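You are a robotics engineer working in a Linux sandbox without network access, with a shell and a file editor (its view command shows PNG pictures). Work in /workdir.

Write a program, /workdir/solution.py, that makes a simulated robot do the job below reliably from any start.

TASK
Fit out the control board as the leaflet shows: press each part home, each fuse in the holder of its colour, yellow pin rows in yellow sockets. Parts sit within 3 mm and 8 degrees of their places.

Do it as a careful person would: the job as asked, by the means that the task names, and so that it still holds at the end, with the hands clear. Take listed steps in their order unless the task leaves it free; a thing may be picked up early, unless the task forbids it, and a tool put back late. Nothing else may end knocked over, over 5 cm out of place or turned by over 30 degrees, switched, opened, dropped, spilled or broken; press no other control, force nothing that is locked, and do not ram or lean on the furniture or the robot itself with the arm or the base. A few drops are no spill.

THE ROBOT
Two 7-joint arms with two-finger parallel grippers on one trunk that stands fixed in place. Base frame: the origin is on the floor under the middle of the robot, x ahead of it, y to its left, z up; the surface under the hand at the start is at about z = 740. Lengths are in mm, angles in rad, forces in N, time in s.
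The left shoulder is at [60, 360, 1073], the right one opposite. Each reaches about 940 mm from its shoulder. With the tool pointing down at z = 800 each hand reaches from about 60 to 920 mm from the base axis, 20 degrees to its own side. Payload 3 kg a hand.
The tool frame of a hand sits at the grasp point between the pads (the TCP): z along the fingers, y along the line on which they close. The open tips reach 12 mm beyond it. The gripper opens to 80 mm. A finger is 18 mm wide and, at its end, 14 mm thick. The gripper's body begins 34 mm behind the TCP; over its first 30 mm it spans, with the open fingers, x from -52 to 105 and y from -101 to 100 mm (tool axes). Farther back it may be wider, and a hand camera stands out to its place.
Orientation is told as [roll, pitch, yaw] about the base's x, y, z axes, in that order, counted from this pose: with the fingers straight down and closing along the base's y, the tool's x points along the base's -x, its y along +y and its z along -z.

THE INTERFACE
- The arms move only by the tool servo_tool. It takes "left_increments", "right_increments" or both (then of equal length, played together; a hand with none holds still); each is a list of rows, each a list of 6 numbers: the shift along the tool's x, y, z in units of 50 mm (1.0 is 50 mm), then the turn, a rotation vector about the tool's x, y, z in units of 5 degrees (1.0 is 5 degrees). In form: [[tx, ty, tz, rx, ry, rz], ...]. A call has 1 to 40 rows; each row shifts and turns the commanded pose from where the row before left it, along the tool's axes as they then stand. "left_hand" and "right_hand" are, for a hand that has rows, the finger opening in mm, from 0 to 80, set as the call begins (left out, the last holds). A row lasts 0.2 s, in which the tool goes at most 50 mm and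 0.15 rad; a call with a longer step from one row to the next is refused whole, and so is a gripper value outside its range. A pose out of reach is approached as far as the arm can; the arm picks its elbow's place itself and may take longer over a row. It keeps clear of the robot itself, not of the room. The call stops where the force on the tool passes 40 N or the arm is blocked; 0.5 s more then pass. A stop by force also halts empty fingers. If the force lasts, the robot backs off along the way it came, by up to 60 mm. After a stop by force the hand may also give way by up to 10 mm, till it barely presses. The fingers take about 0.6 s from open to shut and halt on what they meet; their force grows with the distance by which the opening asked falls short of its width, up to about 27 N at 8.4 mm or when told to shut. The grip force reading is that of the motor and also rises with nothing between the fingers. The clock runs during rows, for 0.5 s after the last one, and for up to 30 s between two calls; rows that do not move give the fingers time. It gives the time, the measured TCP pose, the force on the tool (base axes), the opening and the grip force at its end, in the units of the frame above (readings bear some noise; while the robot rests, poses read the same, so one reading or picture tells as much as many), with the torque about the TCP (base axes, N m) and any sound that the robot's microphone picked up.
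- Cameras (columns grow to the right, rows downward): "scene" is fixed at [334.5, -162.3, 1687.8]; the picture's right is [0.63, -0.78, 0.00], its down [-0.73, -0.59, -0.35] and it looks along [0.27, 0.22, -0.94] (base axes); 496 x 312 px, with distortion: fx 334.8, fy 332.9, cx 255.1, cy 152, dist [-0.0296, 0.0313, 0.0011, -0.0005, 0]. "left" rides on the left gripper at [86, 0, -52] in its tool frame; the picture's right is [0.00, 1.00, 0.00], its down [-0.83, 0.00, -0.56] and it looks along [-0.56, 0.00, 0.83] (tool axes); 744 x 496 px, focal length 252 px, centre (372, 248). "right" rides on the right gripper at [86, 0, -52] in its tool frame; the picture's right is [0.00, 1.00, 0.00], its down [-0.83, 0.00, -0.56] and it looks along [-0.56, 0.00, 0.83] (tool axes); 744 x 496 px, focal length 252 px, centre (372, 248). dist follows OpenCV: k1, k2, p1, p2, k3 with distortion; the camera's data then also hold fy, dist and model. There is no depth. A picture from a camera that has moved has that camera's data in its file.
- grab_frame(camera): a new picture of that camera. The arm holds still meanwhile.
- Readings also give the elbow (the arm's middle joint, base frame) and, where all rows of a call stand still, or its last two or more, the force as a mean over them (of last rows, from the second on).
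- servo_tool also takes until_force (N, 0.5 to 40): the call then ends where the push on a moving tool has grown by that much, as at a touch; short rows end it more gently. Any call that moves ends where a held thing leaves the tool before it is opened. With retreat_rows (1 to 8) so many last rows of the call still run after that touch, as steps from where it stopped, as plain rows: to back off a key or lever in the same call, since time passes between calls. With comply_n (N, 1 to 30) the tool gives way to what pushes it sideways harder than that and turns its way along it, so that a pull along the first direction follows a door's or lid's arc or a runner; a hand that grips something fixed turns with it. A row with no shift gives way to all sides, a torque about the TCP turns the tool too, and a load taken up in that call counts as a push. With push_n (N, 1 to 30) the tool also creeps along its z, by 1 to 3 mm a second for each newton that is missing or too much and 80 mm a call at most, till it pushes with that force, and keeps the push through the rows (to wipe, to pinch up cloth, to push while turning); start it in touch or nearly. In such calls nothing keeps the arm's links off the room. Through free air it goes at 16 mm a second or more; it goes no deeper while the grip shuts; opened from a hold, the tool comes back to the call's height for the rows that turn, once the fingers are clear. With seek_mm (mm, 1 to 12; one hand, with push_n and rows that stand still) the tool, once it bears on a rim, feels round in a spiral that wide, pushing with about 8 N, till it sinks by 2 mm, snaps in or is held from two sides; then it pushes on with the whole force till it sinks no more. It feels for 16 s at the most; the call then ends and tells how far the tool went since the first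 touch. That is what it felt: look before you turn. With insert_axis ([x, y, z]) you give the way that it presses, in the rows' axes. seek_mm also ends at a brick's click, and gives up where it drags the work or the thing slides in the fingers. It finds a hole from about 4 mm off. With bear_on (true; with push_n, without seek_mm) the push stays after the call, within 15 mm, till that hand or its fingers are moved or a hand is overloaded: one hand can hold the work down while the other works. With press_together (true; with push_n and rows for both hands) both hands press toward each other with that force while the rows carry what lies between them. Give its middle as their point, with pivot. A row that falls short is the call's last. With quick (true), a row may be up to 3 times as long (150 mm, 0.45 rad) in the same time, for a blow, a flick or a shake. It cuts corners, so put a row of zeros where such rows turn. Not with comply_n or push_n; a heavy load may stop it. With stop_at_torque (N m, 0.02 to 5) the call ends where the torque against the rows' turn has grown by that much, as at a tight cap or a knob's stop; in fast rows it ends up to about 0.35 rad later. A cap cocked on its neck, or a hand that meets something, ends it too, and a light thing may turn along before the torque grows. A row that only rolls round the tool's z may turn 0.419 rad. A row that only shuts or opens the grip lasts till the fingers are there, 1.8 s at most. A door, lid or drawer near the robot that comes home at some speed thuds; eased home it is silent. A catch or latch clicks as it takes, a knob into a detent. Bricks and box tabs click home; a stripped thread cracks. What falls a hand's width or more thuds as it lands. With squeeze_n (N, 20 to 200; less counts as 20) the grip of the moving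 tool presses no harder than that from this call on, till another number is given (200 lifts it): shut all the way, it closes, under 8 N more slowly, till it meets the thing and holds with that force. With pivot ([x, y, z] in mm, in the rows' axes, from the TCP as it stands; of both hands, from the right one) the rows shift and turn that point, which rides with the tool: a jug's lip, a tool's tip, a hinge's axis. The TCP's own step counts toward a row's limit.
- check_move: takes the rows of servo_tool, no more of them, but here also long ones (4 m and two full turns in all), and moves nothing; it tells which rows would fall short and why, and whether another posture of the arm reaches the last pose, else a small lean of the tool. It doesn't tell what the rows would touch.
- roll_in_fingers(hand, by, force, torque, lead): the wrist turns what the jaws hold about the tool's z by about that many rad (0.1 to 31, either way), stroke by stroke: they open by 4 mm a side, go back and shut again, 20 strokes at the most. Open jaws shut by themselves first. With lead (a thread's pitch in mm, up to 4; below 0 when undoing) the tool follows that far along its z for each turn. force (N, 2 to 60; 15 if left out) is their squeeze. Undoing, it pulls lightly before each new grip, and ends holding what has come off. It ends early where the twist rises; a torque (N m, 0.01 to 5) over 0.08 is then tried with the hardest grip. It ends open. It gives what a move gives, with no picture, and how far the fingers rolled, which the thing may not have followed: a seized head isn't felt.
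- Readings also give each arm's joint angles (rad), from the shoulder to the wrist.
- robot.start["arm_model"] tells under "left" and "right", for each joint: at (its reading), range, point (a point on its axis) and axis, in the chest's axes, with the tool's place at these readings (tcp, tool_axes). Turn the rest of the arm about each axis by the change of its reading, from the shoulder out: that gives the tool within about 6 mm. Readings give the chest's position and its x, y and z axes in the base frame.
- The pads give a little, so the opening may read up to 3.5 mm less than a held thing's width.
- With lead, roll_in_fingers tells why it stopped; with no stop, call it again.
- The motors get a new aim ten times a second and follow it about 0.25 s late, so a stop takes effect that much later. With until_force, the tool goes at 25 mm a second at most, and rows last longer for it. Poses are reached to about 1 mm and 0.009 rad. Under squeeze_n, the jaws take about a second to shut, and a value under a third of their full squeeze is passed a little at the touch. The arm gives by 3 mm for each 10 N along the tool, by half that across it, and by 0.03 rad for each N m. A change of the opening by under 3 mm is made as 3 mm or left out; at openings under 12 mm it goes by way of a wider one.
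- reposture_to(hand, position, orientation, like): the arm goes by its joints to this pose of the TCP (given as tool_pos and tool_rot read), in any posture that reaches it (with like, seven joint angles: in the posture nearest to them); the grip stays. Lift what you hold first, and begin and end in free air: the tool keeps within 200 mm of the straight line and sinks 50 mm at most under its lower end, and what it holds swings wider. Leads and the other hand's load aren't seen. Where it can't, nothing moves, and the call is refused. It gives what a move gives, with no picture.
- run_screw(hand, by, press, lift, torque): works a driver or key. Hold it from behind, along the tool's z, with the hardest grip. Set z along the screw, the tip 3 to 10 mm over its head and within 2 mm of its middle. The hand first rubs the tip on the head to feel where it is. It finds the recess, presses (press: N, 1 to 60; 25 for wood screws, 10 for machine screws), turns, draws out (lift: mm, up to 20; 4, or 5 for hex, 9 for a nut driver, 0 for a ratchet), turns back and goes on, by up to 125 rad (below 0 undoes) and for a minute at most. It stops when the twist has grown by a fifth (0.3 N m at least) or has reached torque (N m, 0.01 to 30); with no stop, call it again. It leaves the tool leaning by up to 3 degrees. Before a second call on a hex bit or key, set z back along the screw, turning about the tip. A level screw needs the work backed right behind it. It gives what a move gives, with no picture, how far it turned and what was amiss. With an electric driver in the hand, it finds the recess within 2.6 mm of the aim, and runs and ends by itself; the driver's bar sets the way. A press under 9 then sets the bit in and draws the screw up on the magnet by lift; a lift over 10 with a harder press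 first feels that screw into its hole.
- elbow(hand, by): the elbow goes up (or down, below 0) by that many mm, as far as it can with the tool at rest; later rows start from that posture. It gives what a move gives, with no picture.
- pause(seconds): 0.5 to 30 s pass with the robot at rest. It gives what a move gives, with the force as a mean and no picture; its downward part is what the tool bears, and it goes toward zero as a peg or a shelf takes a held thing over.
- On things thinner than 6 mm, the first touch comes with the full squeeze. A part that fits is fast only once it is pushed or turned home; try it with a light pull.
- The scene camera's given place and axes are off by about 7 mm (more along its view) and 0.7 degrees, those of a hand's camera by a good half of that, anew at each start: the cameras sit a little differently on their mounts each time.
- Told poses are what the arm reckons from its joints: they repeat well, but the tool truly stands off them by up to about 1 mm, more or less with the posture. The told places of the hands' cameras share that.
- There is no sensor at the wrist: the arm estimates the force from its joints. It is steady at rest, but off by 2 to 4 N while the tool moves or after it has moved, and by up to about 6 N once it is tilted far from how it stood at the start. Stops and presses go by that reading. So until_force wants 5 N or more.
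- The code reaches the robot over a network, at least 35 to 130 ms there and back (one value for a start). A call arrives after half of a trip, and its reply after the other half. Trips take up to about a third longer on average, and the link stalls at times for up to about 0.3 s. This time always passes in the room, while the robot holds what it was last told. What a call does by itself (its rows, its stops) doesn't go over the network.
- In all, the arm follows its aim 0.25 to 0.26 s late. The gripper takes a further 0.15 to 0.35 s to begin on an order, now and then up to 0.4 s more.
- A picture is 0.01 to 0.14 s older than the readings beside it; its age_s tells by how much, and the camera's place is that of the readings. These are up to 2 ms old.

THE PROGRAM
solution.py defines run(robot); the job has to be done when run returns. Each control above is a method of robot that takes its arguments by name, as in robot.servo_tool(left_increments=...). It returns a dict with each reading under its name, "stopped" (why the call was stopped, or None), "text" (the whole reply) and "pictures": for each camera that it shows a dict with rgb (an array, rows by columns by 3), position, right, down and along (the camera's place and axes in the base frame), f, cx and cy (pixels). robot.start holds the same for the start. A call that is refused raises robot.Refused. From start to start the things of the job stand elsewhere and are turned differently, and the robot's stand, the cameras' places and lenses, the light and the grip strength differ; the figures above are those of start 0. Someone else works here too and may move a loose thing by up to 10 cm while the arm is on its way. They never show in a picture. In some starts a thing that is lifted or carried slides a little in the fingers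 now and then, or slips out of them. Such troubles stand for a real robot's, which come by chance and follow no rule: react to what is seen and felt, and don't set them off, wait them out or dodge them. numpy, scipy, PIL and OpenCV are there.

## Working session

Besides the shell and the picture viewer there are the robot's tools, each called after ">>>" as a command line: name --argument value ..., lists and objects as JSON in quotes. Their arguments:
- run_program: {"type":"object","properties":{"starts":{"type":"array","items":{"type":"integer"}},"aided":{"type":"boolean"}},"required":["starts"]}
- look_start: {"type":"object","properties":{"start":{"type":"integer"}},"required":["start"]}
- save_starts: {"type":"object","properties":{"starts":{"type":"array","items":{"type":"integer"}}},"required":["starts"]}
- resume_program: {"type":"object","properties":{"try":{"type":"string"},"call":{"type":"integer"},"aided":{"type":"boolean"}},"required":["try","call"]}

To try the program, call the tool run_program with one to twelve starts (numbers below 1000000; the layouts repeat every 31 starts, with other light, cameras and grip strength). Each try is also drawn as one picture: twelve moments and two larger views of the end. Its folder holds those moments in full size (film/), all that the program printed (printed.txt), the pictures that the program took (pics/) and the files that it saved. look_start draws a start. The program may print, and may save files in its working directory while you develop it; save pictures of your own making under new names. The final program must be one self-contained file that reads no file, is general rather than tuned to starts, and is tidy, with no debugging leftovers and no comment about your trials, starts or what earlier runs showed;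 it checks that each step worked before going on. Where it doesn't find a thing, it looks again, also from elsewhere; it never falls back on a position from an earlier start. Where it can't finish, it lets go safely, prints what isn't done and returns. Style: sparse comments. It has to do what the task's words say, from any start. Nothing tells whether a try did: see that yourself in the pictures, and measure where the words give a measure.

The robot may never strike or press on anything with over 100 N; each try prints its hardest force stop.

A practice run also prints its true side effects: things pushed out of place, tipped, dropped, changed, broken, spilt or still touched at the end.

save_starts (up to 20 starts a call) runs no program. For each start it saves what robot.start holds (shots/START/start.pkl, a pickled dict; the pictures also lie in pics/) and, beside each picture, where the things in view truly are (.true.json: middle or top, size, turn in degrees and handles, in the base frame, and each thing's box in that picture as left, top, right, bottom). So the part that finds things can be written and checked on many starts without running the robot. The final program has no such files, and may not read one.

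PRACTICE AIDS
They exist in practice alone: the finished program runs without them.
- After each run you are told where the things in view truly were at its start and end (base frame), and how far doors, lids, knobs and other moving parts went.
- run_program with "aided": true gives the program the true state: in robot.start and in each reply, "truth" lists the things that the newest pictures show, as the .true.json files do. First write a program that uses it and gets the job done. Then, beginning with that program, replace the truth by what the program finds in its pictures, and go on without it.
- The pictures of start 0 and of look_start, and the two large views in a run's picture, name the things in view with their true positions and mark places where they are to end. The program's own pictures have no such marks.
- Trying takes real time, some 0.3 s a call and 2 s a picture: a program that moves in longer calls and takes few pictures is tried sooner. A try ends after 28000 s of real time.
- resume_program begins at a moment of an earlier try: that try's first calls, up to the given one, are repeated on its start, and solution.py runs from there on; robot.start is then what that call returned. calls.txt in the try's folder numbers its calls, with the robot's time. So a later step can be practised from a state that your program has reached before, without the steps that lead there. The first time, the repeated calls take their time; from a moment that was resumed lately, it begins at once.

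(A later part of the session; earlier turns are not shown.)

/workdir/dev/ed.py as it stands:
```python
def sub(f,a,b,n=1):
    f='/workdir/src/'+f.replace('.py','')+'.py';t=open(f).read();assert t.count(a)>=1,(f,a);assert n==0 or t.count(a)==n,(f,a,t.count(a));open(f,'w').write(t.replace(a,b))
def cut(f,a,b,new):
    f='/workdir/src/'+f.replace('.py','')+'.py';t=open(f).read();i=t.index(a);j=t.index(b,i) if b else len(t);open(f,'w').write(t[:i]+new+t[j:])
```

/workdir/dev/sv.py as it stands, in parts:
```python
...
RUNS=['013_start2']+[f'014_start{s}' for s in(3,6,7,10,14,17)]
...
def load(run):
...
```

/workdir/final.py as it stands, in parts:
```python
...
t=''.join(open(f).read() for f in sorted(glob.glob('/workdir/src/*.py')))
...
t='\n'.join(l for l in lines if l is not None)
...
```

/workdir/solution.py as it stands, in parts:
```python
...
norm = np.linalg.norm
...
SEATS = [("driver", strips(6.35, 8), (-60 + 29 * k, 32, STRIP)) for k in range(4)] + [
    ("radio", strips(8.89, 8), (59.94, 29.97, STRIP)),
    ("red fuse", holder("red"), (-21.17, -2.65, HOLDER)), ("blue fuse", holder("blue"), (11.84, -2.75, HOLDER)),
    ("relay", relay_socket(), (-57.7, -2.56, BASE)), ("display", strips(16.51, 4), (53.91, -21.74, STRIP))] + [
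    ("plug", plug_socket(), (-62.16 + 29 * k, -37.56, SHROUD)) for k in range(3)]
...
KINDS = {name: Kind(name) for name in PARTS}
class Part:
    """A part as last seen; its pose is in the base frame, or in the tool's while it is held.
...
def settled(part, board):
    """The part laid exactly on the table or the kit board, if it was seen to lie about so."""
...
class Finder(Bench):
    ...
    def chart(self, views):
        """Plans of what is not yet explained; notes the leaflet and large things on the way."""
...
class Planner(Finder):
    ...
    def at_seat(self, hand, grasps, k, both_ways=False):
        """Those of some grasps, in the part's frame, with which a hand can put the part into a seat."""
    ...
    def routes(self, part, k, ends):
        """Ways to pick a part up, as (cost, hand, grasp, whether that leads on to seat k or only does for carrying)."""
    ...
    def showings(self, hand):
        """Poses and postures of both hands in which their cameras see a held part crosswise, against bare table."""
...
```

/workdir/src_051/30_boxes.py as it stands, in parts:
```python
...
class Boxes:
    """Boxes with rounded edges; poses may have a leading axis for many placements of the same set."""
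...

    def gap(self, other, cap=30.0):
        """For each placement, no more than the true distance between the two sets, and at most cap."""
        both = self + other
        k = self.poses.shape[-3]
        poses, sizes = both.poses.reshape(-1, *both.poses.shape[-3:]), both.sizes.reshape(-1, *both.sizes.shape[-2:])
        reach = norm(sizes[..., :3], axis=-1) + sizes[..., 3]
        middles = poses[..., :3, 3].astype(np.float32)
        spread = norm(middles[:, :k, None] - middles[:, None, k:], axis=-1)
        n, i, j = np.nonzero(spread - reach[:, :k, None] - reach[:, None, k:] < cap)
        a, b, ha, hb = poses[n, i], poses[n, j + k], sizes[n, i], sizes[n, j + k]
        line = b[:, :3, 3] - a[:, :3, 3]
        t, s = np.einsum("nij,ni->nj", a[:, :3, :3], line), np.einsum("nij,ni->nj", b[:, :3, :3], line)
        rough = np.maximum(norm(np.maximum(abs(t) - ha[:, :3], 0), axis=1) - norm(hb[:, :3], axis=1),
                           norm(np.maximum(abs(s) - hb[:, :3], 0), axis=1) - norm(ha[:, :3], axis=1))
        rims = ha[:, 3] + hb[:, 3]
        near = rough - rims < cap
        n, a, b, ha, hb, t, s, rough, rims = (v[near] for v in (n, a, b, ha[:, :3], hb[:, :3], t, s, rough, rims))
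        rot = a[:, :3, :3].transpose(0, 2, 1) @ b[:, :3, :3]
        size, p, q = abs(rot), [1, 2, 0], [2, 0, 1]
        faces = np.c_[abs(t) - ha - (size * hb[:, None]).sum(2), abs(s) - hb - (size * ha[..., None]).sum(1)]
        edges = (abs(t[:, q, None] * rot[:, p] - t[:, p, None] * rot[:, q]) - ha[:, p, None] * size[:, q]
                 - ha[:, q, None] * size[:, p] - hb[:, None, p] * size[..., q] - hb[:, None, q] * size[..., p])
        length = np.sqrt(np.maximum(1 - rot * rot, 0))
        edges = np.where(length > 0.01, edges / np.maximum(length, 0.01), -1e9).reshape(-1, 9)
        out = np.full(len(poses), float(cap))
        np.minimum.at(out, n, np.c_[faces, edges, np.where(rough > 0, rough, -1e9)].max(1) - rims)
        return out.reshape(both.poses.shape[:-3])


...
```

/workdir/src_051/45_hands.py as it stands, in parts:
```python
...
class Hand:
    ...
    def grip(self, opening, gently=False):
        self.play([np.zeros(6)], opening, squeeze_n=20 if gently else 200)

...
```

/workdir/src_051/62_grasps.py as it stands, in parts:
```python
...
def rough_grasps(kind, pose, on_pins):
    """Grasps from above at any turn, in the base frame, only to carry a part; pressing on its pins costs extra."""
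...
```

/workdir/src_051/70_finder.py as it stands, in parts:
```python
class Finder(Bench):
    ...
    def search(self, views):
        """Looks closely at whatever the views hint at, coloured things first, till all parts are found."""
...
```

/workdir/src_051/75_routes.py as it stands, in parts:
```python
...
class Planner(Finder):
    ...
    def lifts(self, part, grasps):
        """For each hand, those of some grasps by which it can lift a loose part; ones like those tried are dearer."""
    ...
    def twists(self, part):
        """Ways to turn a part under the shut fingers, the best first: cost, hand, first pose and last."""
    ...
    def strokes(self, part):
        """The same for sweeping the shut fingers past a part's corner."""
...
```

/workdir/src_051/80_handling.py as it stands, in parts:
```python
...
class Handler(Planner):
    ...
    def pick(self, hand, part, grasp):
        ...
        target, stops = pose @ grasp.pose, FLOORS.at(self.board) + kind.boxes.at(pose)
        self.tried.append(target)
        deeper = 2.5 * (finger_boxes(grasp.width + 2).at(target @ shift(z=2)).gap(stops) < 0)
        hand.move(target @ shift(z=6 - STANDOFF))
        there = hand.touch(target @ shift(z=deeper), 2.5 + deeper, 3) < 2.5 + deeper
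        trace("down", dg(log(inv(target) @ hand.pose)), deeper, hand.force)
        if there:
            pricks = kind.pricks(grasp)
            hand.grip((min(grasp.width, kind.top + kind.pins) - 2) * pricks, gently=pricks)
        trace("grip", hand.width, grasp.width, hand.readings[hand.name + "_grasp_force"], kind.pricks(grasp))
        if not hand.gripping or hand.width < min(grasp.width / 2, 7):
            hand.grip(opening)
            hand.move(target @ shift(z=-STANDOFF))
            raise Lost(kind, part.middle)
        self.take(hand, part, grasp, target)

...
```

```bash
cd /workdir; ls dev; cat src/75_routes.py
```

```text
BP.pkl
b1.pkl
base.py
common.py
e1.py
e2.py
e3.py
e4.py
e5.py
e_cock.py
e_top.py
ed.py
main.py
mk_true.py
models0.py
o1.py
o2.py
off.py
opt_board.py
poses.pkl
probe.py
probe2.py
probe3.py
probe4.py
rec.py
sfm.py
sv.py
t1.py
t_23.py
t_23b.py
t_board.py
t_cal.py
t_cal2.py
t_cal3.py
t_cam.py
t_err.py
t_ev.py
t_find.py
t_grasp.py
t_held.py
t_id2.py
t_id3.py
t_ident.py
t_ik.py
t_kit.py
t_like.py
t_mount.py
t_nest.py
t_nest2.py
t_parts.py
t_pcb.py
t_pcb2.py
t_pic.py
t_rec.py
t_relay.py
t_relay2.py
t_route.py
t_same.py
t_sane.py
t_sane2.py
t_search.py
t_seq.py
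t_show.py
t_show2.py
t_show3.py
t_spot.py
t_spot2.py
t_square.py
t_square2.py
t_square3.py
t_synth.py
t_tune.py
t_tune2.py
t_twist.py
t_why.py
t_why2.py
t_x.py
true.pkl
x1.py
x10.py
x2.py
x3.py
x4.py
x5.py
x6.py
x7.py
x8.py
x9.py


# ---------------------------------------------------------------- planning a part's way to its seat

HANDOVER, DETOUR = 2.0, 40.0
HEADERS = "driver", "radio", "display"  # their pins stick in a pad that presses on them
ROCKING = {"radio": 8, "display": 2, "driver": 1}  # gripped across its pin rows, a part may tip when an end pin catches


class Planner(Finder):
    """Chooses grasps, and places for the hands to meet."""

    def within_reach(self, hand, grasps, obstacles):
        if not len(grasps):
            return grasps
        first, number = grasps.bearings()
        return grasps.dearer(self.postures(hand, grasps.pose[first], obstacles)[1][number])

    def at_seat(self, hand, grasps, k, both_ways=False):
        """Those of some grasps, in the part's frame, with which a hand can put the part into a seat."""
        obstacles, found = self.scenery(), grasps[:0]
        for twin in KINDS[SEATS[k][0]].twins:
            seat = self.seat(k) @ twin
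            roomy = with_room(grasps.moved(seat), obstacles, both_ways)
            aside = ((roomy.pose[:, :3, 3] - seat[:3, 3] - (0, 0, 6)) * roomy.pose[:, :3, 0]).sum(1)
            rocking = ROCKING.get(SEATS[k][0], 0) * abs(roomy.pose[:, :3, 1] @ seat[:3, 0])
            roomy = roomy.dearer(22 * (1 + roomy.pose[:, 2, 2]) + 0.05 * aside ** 2 + rocking)
            found += self.within_reach(hand, roomy, obstacles).moved(inv(seat))
        return found

    def lifts(self, part, grasps):
        """For each hand, those of some grasps by which it can lift a loose part; ones like those tried are dearer."""
        obstacles = self.scenery(part)
        grasps = with_room(grasps, obstacles)
        for tool in self.tried:
            near = norm(grasps.pose[:, :3, 3] - tool[:3, 3], axis=1) < 25
            grasps = grasps.dearer(near * (1 + 4 * (abs(grasps.pose[:, :3, 1] @ tool[:3, 1]) > 0.9)
                                           + 4 * (grasps.pose[:, :3, 2] @ tool[:3, 2] > 0.99)))
        picks = [(hand, self.within_reach(hand, grasps, obstacles).moved(inv(part.pose))) for hand in self.hands]
        return [(hand, some) for hand, some in picks if len(some)]

    def routes(self, part, k, ends):
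        """Ways to pick a part up, as (cost, hand, grasp, whether that leads on to seat k or only does for carrying)."""
        ways = []
        for hand, picks in self.lifts(part, part.kind.grasps.moved(part.pose)):
            ways.append((picks.cost.min() + DETOUR, hand, picks[picks.cost.argmin()], False))
            if part.kind.name == SEATS[k][0]:
                direct = self.at_seat(hand, picks, k)
                if len(direct):
                    same = abs(picks.pose - direct.pose[direct.cost.argmin()]).max((1, 2)).argmin()
                    ways.append((direct.cost.min(), hand, picks[same], True))
                ways += [(cost + HANDOVER, hand, picks[i], True) for cost, i, _ in couples(picks, ends[hand.other], 2)]
        if all(way[0] > DETOUR + 8 for way in ways):
            on_pins = np.inf if part.kind.name in HEADERS and self.nudges < 7 + len(self.tried) else 7
            ways += [(picks.cost.min() + DETOUR + 4, hand, picks[picks.cost.argmin()], False)
                     for hand, picks in self.lifts(part, rough_grasps(part.kind, part.pose, on_pins))]
        return ways

    def turnings(self, part, top):
        """Turns of a part about its top toward where it can be gripped, each as its cost, angle and path."""
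        kind, obstacles, angles = part.kind, self.scenery(part), np.arange(-100, 101, 20)
        grasps = kind.grasps.moved(part.pose)
        grasps = grasps[grasps.pose[:, 2, 2] < -0.6]
        grasps = grasps[::len(grasps) // 200 + 1]
        for x, y in product((0, -6, 6), repeat=2):
            paths = np.array([[top @ shift(x * share, y * share) @ turn(z=angle * share) @ inv(top)
                               for share in np.linspace(0, 1, 5)] for angle in angles])
            holds = [with_room(grasps.moved(path[-1]), obstacles).cost.min(initial=40) for path in paths]
            jam = 2 - kind.boxes.at(shift(z=3) @ paths[:, 1:] @ part.pose).gap(obstacles, 2).mean(1)
            costs = (holds + 0.15 * abs(angles[:, None] - angles)).min(1) + 2 * jam + norm((x, y)) / 8
            yield from (turning for turning in zip(costs + abs(angles) / 100, angles, paths) if turning[1])

    def twists(self, part):
        """Ways to turn a part under the shut fingers, the best first: cost, hand, first pose and last."""
        obstacles, ways = self.scenery(part), []
        top = shift(*apply(part.pose, part.kind.weight)[:2], apply(part.pose, part.kind.shape.verts)[:, 2].max())
        asides = np.array([(0, 0), (-4, 0), (4, 0), (0, -6), (0, 6)])
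        tools = np.array([[top @ turn(z=yaw) @ DOWN @ shift(*aside, -PAD_TIP - 3) for yaw in range(0, 360, 10)]
                          for aside in asides])
        efforts = [self.postures(hand, tools[0] @ shift(z=-STANDOFF / 2), obstacles)[1] for hand in self.hands]
        for cost, angle, path in self.turnings(part, top) if np.isfinite(efforts).any() else ():
            poses = path[:, None, None] @ tools @ shift(z=3)
            room = np.minimum(3 * finger_boxes(0).at(poses).gap(obstacles, 6), PALM.at(poses).gap(obstacles, 18)).min(0)
            costs = np.where(room > 7.5, cost + norm(asides, axis=1)[:, None] / 4 - room / 10, np.inf)
            for hand, effort in zip(self.hands, efforts):
                total = costs + (effort + np.roll(effort, -angle // 10)) / 2
                start = tools.reshape(-1, 4, 4)[total.argmin()]
                ways += [(total.min(), hand, start, path[-1] @ start)] * int(total.min() < np.inf)
        return sorted(ways, key=lambda way: way[0])

    def strokes(self, part):
        """The same for sweeping the shut fingers past a part's corner."""
        kind, obstacles, middle, ways = part.kind, self.scenery(part), shift(*part.middle), []
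        floor, length = apply(part.pose, kind.shape.verts)[:, 2].min(), kind.shape.radius + 9
        sense = next((np.sign(angle) for angle in (20, -20, 40, -40, 60, -60) if len(with_room(
            kind.grasps.moved(middle @ turn(z=angle) @ inv(middle) @ part.pose), obstacles))), 0)
        for side, way in product((-1, 1), repeat=2):
            beside = shift(side * (PAD_HALF + 4), -way * (length + 8))
            tools = np.array([middle @ turn(z=yaw) @ DOWN @ turn(y=lean) @ beside
                              for yaw in range(0, 360, 10) for lean in (0, -15, 15, -30, 30)])
            high = tools[:, 2, 3] + PAD_TIP * tools[:, 2, 2] - PAD_HALF * abs(tools[:, 2, 0]) - floor - 2
            tools[:, :3, 3] -= tools[:, :3, 2] * (high / tools[:, 2, 2])[:, None]
            ahead = np.array([shift(*14 * way * tool[:2, 1] - 4 * side * tool[:2, 0], 8) for tool in tools])
            crowded = 8 - kind.boxes.at(ahead @ part.pose).gap(obstacles, 8)
            starts = Grasps(tools, np.zeros(len(tools)), crowded + 4 * side * way * sense)
            for step in (0.5, 0.5, -1):
                starts = with_room(starts, obstacles, False).moved(np.eye(4), shift(y=step * way * length))
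            for hand in self.hands:
                some = self.within_reach(hand, starts, obstacles)
                ways += [(some.cost[n], hand, some.pose[n], some.pose[n] @ shift(y=way * length))
                         for n in np.argsort(some.cost)[:2]]
        return sorted(ways, key=lambda way: way[0])

    def stages(self, sides, heights):
        """Spots over the table before the kit board."""
        return [(self.board[0, 3] - x, y, TABLE + z) for x, y, z in product((105, 140, 175, 215), sides, heights)]

    def pairings(self, hand, tools, others, cost):
        """The best few of many pairs of poses that the arms can take at once, each as its number and two postures."""
        scenery, hint = self.scenery(), cost + np.random.default_rng(0).random(len(cost)) * 3
        order, keep = np.argsort(hint)[:np.isfinite(hint).sum()], []
        while len(order) and len(keep) < 400:
            batch, order = order[:1000], order[1000:]
            keep += list(batch[(PALM.at(tools[batch]) + PALM.at(others[batch])).gap(scenery) > 25])
        keep = keep[:400]
        if not keep:
            return []
        mine, effort = self.postures(hand, tools[keep], scenery)
        its, more = self.postures(hand.other, others[keep], scenery)
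        arms = hand.chain.links(mine), hand.other.chain.links(its)
        room = np.minimum((arms[0] + PALM.at(tools[keep])).gap(arms[1]), arms[0].gap(PALM.at(others[keep])))
        total = np.where(room > 20, cost[keep] + effort + more, np.inf)
        best = []
        for n in np.argsort(total)[:np.isfinite(total).sum()]:
            fresh = (np.divide(apart(others[keep[n]], others[k]), (50, 30)).max() > 1 for k, _, _ in best)
            if len(best) < 4 and all(fresh):
                best.append((keep[n], mine[n], its[n]))
        return best

    def meetings(self, hand, links, costs):
        """Places for both hands, the best first, with the other tool at one of some poses in this tool's frame.

        Each is the pose's number, this tool's pose and the two postures."""
        turns = [turn(z=yaw) @ turn(x=tip) @ turn(y=roll)
                 for yaw, tip, roll in product((-35, 0, 35), (-25, 0, 25), range(0, 360, 30))]
        spots = self.stages((-70, 0, 70), (55, 80, 115, 170))
        places = np.array([shift(*spot) @ turned for spot in spots for turned in turns])
        tools = np.concatenate([places @ align((0, 0, 1) - link[:3, 2], (0, -hand.side, 0)) for link in links])
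        number = np.repeat(np.arange(len(links)), len(places))
        others = tools @ np.array(links)[number]
        rise = np.maximum(tools[:, 2, 2], others[:, 2, 2])
        cost = np.array(costs)[number] + 0.6 * self.peril(tools[:, :3, 3])
        cost += np.where(rise < 0.3, np.maximum(rise, -0.2), np.inf)
        return [(number[n], tools[n], mine, its) for n, mine, its in self.pairings(hand, tools, others, cost)]

    def showings(self, hand):
        """Poses and postures of both hands in which their cameras see a held part crosswise, against bare table."""
        middle = np.array([0, 0, 12])
        own = unit(hand.mount[:3, 3] - middle)
        places = np.array([shift(*spot) @ turn(z=yaw) for spot in self.stages((-60, 60), (55, 70, 90, 120, 160))
                           for yaw in range(0, 360, 20)])
        holder, tools, others, spots = PALM + finger_boxes(30) + LUMP.at(shift(z=10)), [], [], []
        for side, ahead, roll in product((-1, 1), (0.3, 0.5), range(0, 360, 30)):
            way = unit((0, side, 0) + ahead * np.cross(own, (0, 1, 0)))
            camera = shift(*middle + 105 * way) @ align((0, 0, 1), -way) @ turn(z=roll) @ turn(x=-18)
            link = camera @ inv(hand.other.mount)
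            if (PALM + finger_boxes(0, 80)).at(link).gap(holder) > SWING_ROOM:
                tools.append(places @ align(own + way, (0, 0, 1)) @ shift(*-middle))
                others.append(tools[-1] @ link)
                rays = np.array([own, way]) @ tools[-1][:, :3, :3].transpose(0, 2, 1)
                spots.append(places[:, None, :3, 3] - rays * (places[:, 2:3, 3:] - TABLE) / rays[..., 2:])
        tools, others, spots = np.concatenate(tools), np.concatenate(others), np.concatenate(spots)
        bare = np.minimum(-110 - apply(inv(self.board), spots)[..., 1], spots[..., 0] - TABLE_EDGE).min(1)
        cost = np.maximum(70 - bare, 0) / 8 + 0.6 * self.peril(tools[:, :3, 3])
        for poses, side in ((tools, hand.side), (others, -hand.side)):
            cost += 3 * np.maximum(poses[:, 1, 2] * side + 0.2, 0) + 3 * np.maximum(-poses[:, 0, 2] - 0.2, 0)
        return [(tools[n], mine, others[n], its) for n, mine, its in self.pairings(hand, tools, others, cost)]

    def bring_together(self, hand, tool, mine, other, its):
        """Takes both hands to their poses; the empty one first makes way for the one that has the part."""
        body = hand.other.body(hand.other.pose) + hand.other.chain.links(hand.other.joints)[0]
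        path = hand.joints + (mine - hand.joints) * np.linspace(0, 1, 12)[:, None]
        if self.room(hand, path, body).min() < SWING_ROOM + 5:
            self.park(hand.other)
        self.travel(hand, tool, mine)
        self.travel(hand.other, other, its)
```

```bash
cd /workdir
python3 - <<'EOF'
exec(open('/workdir/dev/ed.py').read())
sub('80_handling','''            hand.grip((min(grasp.width, kind.top + kind.pins) - 2) * pricks, gently=pricks)
''','''            hand.grip((min(grasp.width, kind.top + kind.pins) - 2) * pricks, gently=True)
            if hand.gripping and not pricks:
                hand.grip(0)
''')
EOF
cat dev/t_route.py; cat dev/t_search.py; cat dev/off.py; for s in 4535 2211 884 7147 8737; do tail -3 runs/051_start$s/calls.txt; ls runs/051_start$s; done 2>&1 | head -40
```

```text
exec(open('/workdir/dev/sv.py').read().replace("globals().get('Finder',Bench)","Planner"))
res=pickle.load(open('dev/poses.pkl','rb'));TR=pickle.load(open('dev/true.pkl','rb'))
def one(r):
    i=RUNS.index(r);b,vs,cl=load(r);b.chart(vs);b.loose=[settled(Part(KINDS[x[0]],x[1]),b.board) for x in (res[i] if 'found' in sys.argv else TR[i])];s=r
    for k,(name,_,_) in enumerate(SEATS):
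        t0=time.time();ends={h:b.at_seat(h,KINDS[name].grasps,k,True) for h in b.hands}
        W=sorted([(w,P) for P in b.loose if P.kind.name==name for w in b.routes(P,k,ends)[:1]],key=lambda x:x[0][0])
        P=W[0][1] if W else [P for P in b.loose if P.kind.name==name][0]
        s+=f"\n {k:2} {name:9} {apply(inv(b.board),P.middle).round()} tilt {np.degrees(np.arccos(P.pose[2,2])):3.0f} ends {[round(float(e.cost.min(initial=99)),1) for e in ends.values()]}"
        b.loose.remove(P)
        if W:
            c,h,g=W[0][0];s+=f" {c:4.1f} {h.name[0]} w{g.width:.0f} p{g.play} lean {np.degrees(np.arccos(-(P.pose@g.pose)[2,2])):.0f}"
            G=Grasps(g.pose[None],g.width[None],0);d=b.at_seat(h,G,k);C=couples(G,ends[h.other])
            if len(d):s+=f" direct {d.cost.min():.1f}"
            if C:
                e=ends[h.other];M=b.meetings(h,[inv(g.pose)@e.pose[j] for _,_,j in C],[c for c,_,_ in C])
                if M:n,T,q,q2=M[0];j=C[n][2];s+=f" pass {C[n][0]:.1f} w{e.width[j]:.0f} ang {np.degrees(np.arccos(g.pose[:3,2]@e.pose[j,:3,2])):.0f} lean {np.degrees(np.arccos(-e.pose[j,2,2])):.0f} z{T[2,3]-740:.0f} st {h.chain.strain(q[None])[0]:.1f} {h.other.chain.strain(q2[None])[0]:.1f}"
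                else:s+=' NO MEETING'
        else:s+=' NO PICK'
        s+=f" {time.time()-t0:.0f}s";s=s if not W or W[0][0][0]>18 or 'fuse' in name else s[:s.rindex('\n')];b.seated[k]=P;b.set_board(b.board)
    print(s,flush=True)
with Pool(2) as p:p.map(one,RUNS,1)
exec(open('/workdir/dev/sv.py').read())
def err(P,t):
    M=P.pose;tilt=np.degrees(np.arccos(M[2,2]));yaw=np.degrees(np.arctan2(M[1,0],M[0,0]));m=180 if 'fuse' in P.kind.name else 360
    return norm(P.middle-t['centre']),abs(tilt-t['tilt']),abs((yaw-t['yaw']+m/2)%m-m/2)*(abs(M[2,0])<.9)
def one(r):
    b,vs,cl=load(r);log_=[];t0=time.time()
    def close(at):
        log_.append(at);return [v for v in cl if norm(np.array(v.t['centre'])-at)<25][:2]
    b.close_views=close;b.search(vs);s=f'{r} looks {len(log_)} missing {[k.name for k in b.missing()]} {time.time()-t0:.0f}s';out=[]
    for P in b.loose:
        t=min((t for t in b.truth if NAME[t['name']]==P.kind.name),key=lambda t:norm(P.middle-t['centre']));e=err(P,t);out.append((P.kind.name,P.pose,P.gain,e,t))
        if e[0]>2.2 or max(e[1:])>4:s+=f"\n   {P.kind.name} {t['centre']} tilt {t['tilt']} gain {P.gain:.2f} err {np.array(e)} {P.middle-t['centre']}"
    print(s,flush=True);return out
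if __name__=='__main__':
    with Pool(2) as p:res=p.map(one,RUNS,1)
    pickle.dump(res,open('dev/poses.pkl','wb'))
    for n in KINDS:print(n,np.percentile([o[2] for r in res for o in r if o[0]==n],[0,25,50,100]),np.median([o[3] for r in res for o in r if o[0]==n],0))
exec(open('/workdir/dev/common.py').read())
import json
def scene(run,board_xy,base=('042_start18','ck449')):
    b=ck(*base);b.loose=[];b.seated={};b.clutter=[];b.tried=[];b.foot=None
    b.set_board(placed(b.board,(*board_xy,b.board[2,3])));return b
def pics(run,b,lo,hi):
    d=f'/workdir/runs/{run}';calls=[int(l.split()[0]) for l in open(d+'/calls.txt') if 'grab_frame' in l]
    fs=sorted(glob.glob(d+'/pics/*.png'),key=lambda f:int(f.split('/')[-1].split('_')[0]))[3:];out={}
    for f,n in zip(fs,calls):
        if lo<=n<=hi:
            j=json.load(open(f[:-3]+'json'));h=b.hands['right' in f]
            v=View(cv2.imread(f)[...,::-1].astype('f4'),camera_pose(j),j['f'],(372,248),.8);v.tool=v.pose@inv(h.mount);v.width=80;v.hand=h
            out[n]=v
    return out
tail: cannot open 'runs/051_start4535/calls.txt' for reading: No such file or directory
pics
printed.txt
solution.py
tail: cannot open 'runs/051_start2211/calls.txt' for reading: No such file or directory
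pics
printed.txt
solution.py
tail: cannot open 'runs/051_start884/calls.txt' for reading: No such file or directory
pics
printed.txt
solution.py
tail: cannot open 'runs/051_start7147/calls.txt' for reading: No such file or directory
pics
printed.txt
solution.py
tail: cannot open 'runs/051_start8737/calls.txt' for reading: No such file or directory
pics
printed.txt
solution.py
```

```bash
cd /workdir; export OMP_NUM_THREADS=1; python3 - <<'EOF'
exec(open('/workdir/dev/ed.py').read())
sub('80_handling','if hand.gripping and not pricks:','if not pricks:')
EOF
python3 final.py | tail -3; diff final_051.py solution.py
for s in 4535 2211 884 7147 8737; do ls -la --time-style=full-iso runs/051_start$s/pics | grep png | sort -k7 | tail -3 | awk '{print $7,$9}' | tr '\n' ' '; cat runs/051_start$s/printed.txt; echo; done
for s in 5611 373 3341; do ls -la --time-style=full-iso runs/051_start$s/pics | grep png | awk '{print $7,$9}' | grep " 2[0-6][0-9]_" | cut -c1-8,19-24| tr '\n' ' '; echo; done
cat > dev/t_mem.py <<'EOF'
import resource,tracemalloc
def rss():return resource.getrusage(resource.RUSAGE_SELF).ru_maxrss//1024
exec(open('/workdir/dev/sv.py').read().replace("globals().get('Finder',Bench)","Planner"))
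print('import',rss())
TR=pickle.load(open('dev/true.pkl','rb'))
r=RUNS[0];b,vs,cl=load(r);print('load',rss(),len(vs),len(cl))
tracemalloc.start()
def pk(tag):
    print(tag,tracemalloc.get_traced_memory()[1]>>20,rss(),flush=True);tracemalloc.reset_peak()
b.close_views=lambda at:[v for v in cl if norm(np.array(v.t['centre'])-at)<25][:2]
b.chart(vs);pk('chart')
b.loose=[settled(Part(KINDS[x[0]],x[1]),b.board) for x in TR[0]];b.tried=[];b.nudges=0
for k in (0,4,6,8,9):
    name=SEATS[k][0]
    KINDS[name].grasps;pk('grasps')
    ends={h:b.at_seat(h,KINDS[name].grasps,k,True) for h in b.hands};pk('ends')
    for P in b.loose:
        if P.kind.name==name:b.routes(P,k,ends);pk('routes '+name)
b.showings(b.hands[0]);pk('showings')
EOF
timeout 550 python3 dev/t_mem.py
```

```text
UNDEFINED top name
never read set()
long [] lines 2648 []
2203c2203,2205
<             hand.grip((min(grasp.width, kind.top + kind.pins) - 2) * pricks, gently=pricks)
---
>             hand.grip((min(grasp.width, kind.top + kind.pins) - 2) * pricks, gently=True)
>             if not pricks:
>                 hand.grip(0)
00:00:00.000000000 214_left.png 00:00:00.000000000 219_left.png 00:00:00.000000000 223_left.png 
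00:00:00.000000000 214_left.png 00:00:00.000000000 219_left.png 00:00:00.000000000 224_left.png 
00:00:00.000000000 220_left.png 00:00:00.000000000 225_left.png 00:00:00.000000000 229_left.png 
00:00:00.000000000 220_left.png 00:00:00.000000000 224_left.png 00:00:00.000000000 229_left.png 
00:00:00.000000000 209_left.png 00:00:00.000000000 214_left.png 00:00:00.000000000 218_left.png 
00:00:00 200_l 00:00:00 204_l 00:00:00 209_l 00:00:00 213_l 00:00:00 218_l 00:00:00 222_l 00:00:00 227_r 00:00:00 231_r 00:00:00 237_r 00:00:00 250_r 00:00:00 251_l 00:00:00 258_r 00:00:00 259_l 
00:00:00 203_l 00:00:00 207_l 00:00:00 212_l 00:00:00 216_l 00:00:00 223_r 00:00:00 226_r 00:00:00 231_r 00:00:00 236_r 00:00:00 241_r 00:00:00 245_r 00:00:00 250_r 00:00:00 255_l 00:00:00 259_l 00:00:00 266_r 
00:00:00 202_l 00:00:00 207_l 00:00:00 210_l 00:00:00 215_l 00:00:00 219_l 00:00:00 224_l 00:00:00 228_l 00:00:00 233_r 00:00:00 238_r 00:00:00 245_l 00:00:00 258_l 00:00:00 259_r 00:00:00 266_l 00:00:00 267_r 
import 99
load 297 12 24
chart 76 346
grasps 9 346
ends 219 513
routes driver 87 513
routes driver 87 513
routes driver 87 513
routes driver 87 513
grasps 11 513
ends 194 513
routes radio 184 513
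grasps 18 513
ends 221 513
routes blue fuse 82 513
grasps 18 513
ends 211 513
routes display 186 513
grasps 24 513
ends 260 534
routes plug 287 572
routes plug 116 572
routes plug 164 572
showings 255 572
```

```bash
cd /workdir; export OMP_NUM_THREADS=1; head -45 src/30_boxes.py; cat > dev/t_mem2.py <<'EOF'
import resource,tracemalloc
def rss():return resource.getrusage(resource.RUSAGE_SELF).ru_maxrss//1024
exec(open('/workdir/dev/sv.py').read().replace("globals().get('Finder',Bench)","Planner"))
TR=pickle.load(open('dev/true.pkl','rb'))
r=RUNS[0];b,vs,cl=load(r);print('load',rss(),len(vs),len(cl))
tracemalloc.start()
def pk(tag):
    print(tag,[m>>20 for m in tracemalloc.get_traced_memory()],rss(),flush=True);tracemalloc.reset_peak()
def close(at,*a,**k):
    pk('close');return [v for v in cl if norm(np.array(v.t['centre'])-at)<25][:2]
b.close_views=close
b.search(vs);pk('end')
EOF
timeout 550 python3 dev/t_mem2.py 2>&1 | tail -22; grep -n -A22 "def close_views" src/70_finder.py
```

```text
# ---------------------------------------------------------------- keeping clear

class Boxes:
    """Boxes with rounded edges; poses may have a leading axis for many placements of the same set."""

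    def __init__(self, poses, sizes):
        self.poses, self.sizes = np.asarray(poses, float), np.asarray(sizes, float)

    @staticmethod
    def spanning(*spans):
        """Each span is x0, x1, y0, y1, z0, z1 and perhaps a radius that is added all round."""
        spans = np.array([(*span, 0)[:7] for span in spans], float)
        low, high = spans[:, 0:6:2], spans[:, 1:6:2]
        return Boxes([shift(*middle) for middle in (low + high) / 2], np.c_[abs(high - low) / 2, spans[:, 6]])

    @staticmethod
    def around(shape):
        """The solids of a shape; rows of pins and fins count as one."""
        rows = {}
        for low, high in zip(shape.low, shape.high):
            if high[2] > low[2]:
                rows.setdefault((low[0], high[0], low[2], high[2]), []).extend((low[1], high[1]))
        return Boxes.spanning(*((x0, x1, min(ys), max(ys), z0, z1) for (x0, x1, z0, z1), ys in rows.items()))

    @staticmethod
    def joined(sets):
        lead = np.broadcast_shapes(*(s.poses.shape[:-3] for s in sets))
        poses = [np.broadcast_to(s.poses, lead + s.poses.shape[-3:]) for s in sets]
        sizes = [np.broadcast_to(s.sizes, lead + s.sizes.shape[-2:]) for s in sets]
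        return Boxes(np.concatenate(poses, -3), np.concatenate(sizes, -2))

    def __add__(self, other):
        return Boxes.joined([self, other])

    def __getitem__(self, index):
        return Boxes(self.poses[index], self.sizes[index] if self.sizes.ndim > 2 else self.sizes)

    def at(self, pose):
        return Boxes(np.asarray(pose)[..., None, :, :] @ self.poses, self.sizes)

    def grown(self, margin):
        return Boxes(self.poses, self.sizes + (0, 0, 0, margin))

close [11, 64] 346
close [11, 71] 346
close [11, 71] 346
close [11, 73] 360
close [11, 92] 376
close [11, 124] 432
close [11, 121] 432
close [11, 81] 432
close [11, 82] 432
close [12, 73] 432
close [12, 124] 433
close [12, 88] 433
close [12, 114] 433
close [12, 114] 433
close [12, 114] 433
close [12, 114] 433
close [12, 114] 433
close [12, 117] 444
close [12, 117] 444
close [12, 117] 444
close [12, 117] 444
end [1, 114] 444
33:    def close_views(self, at):
34-        """Two near views of a spot, from sides that change with each visit."""
35-        views, aside = [], ASIDE[sum(norm(at - spot) < 15 for spot in self.inspected) % 3]
36-        self.inspected.append(at)
37-        for hand in sorted(self.hands, key=lambda hand: hand.side * (self.board[1, 3] - at[1])):
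38-            self.clear_away(hand.other, at)
39-            if hand.width < 70 and not hand.held:
40-                hand.grip(80)
41-            views += filter(None, [self.glance(hand, at, 105, yaw + aside, 26) for yaw in (-45, 45)])
42-            if len(views) > 1:
43-                break
44-        return views
45-
46-    def oddness(self, kind, poses):
47-        boxes = kind.boxes.at(poses)
48-        return np.maximum(-boxes.gap(FLOORS.at(self.board)), boxes.gap(self.scenery()))
49-
50-    def identify(self, kinds, views, at):
51-        """The part of one of these kinds that best fits some views of a spot, and how plainly it shows."""
52-        known, parts = self.things(), []
53-        things = known + kit_piece(self.board, at)
54-        ways = list(product((known, []), (0, 8, 16))) if self.on_board(at) else [(known, 0)]
55-        for kind in kinds:
```

```bash
cd /workdir; export OMP_NUM_THREADS=1; python3 - <<'EOF'
exec(open('/workdir/dev/ed.py').read())
sub('30_boxes','''        both = self + other
        k = self.poses.shape[-3]
''','''        placements = np.broadcast_shapes(self.poses.shape[:-3], other.poses.shape[:-3])
        if other.poses.ndim == 3 and np.prod(placements) > 500 and placements[0] > 1:
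            half = placements[0] // 2
            return np.concatenate([self[:half].gap(other, cap), self[half:].gap(other, cap)])
        both = self + other
        k = self.poses.shape[-3]
''')
EOF
grep -n "\.gap(" src/*.py | wc -l
cat > dev/t_gap.py <<'EOF'
exec(open('/workdir/dev/sv.py').read().replace("globals().get('Finder',Bench)","Planner"))
import re
old=open('/workdir/src_051/30_boxes.py').read()
old=old[old.index('    def gap('):old.index('PALM = ')]
import textwrap
G=dict(globals());exec(textwrap.dedent(old),G);og=G['gap'];ng=Boxes.gap;depth=[0];T=[0,0];N=[0,0]
def both(self,other,cap=30.0):
    if depth[0]:return ng(self,other,cap)
    depth[0]=1;t0=time.time();a=ng(self,other,cap);t1=time.time();depth[0]=0;o=og(self,other,cap);T[0]+=t1-t0;T[1]+=time.time()-t1
    assert a.shape==o.shape and np.allclose(a,o,atol=1e-9),(a.shape,o.shape,self.poses.shape,self.sizes.shape)
    N[0]+=1;N[1]+=a.size>500
    if a.size>500:shapes.add((self.poses.ndim,self.sizes.ndim,other.poses.ndim,self.sizes.shape[0]==self.poses.shape[0]))
    return a
shapes=set()
Boxes.gap=both
TR=pickle.load(open('dev/true.pkl','rb'))
r=RUNS[0];b,vs,cl=load(r)
b.chart(vs)
b.loose=[settled(Part(KINDS[x[0]],x[1]),b.board) for x in TR[0]];b.tried=[];b.nudges=0
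for k in (0,4,6,9):
    name=SEATS[k][0]
    ends={h:b.at_seat(h,KINDS[name].grasps,k,True) for h in b.hands}
    for P in b.loose:
        if P.kind.name==name:b.routes(P,k,ends);break
    b.lifts(P,rough_grasps(P.kind,P.pose,7))
b.twists(P);b.strokes(P)
b.showings(b.hands[0]);print(T,N,shapes)
EOF
timeout 550 python3 dev/t_gap.py; timeout 300 python3 dev/t_mem.py | tr '\n' ';'
```

```text
29
[15.10500454902649, 17.572170734405518] [1367, 342] {(6, 2, 3, False), (4, 3, 4, True), (4, 2, 3, False), (4, 3, 3, True)}
import 99;load 297 12 24;chart 76 346;grasps 9 346;ends 20 346;routes driver 51 346;routes driver 46 346;routes driver 27 346;routes driver 33 346;grasps 11 346;ends 29 346;routes radio 26 346;grasps 18 346;ends 27 346;routes blue fuse 31 346;grasps 18 346;ends 27 346;routes display 36 346;grasps 24 346;ends 32 346;routes plug 39 346;routes plug 94 365;routes plug 164 452;showings 45 452;
```

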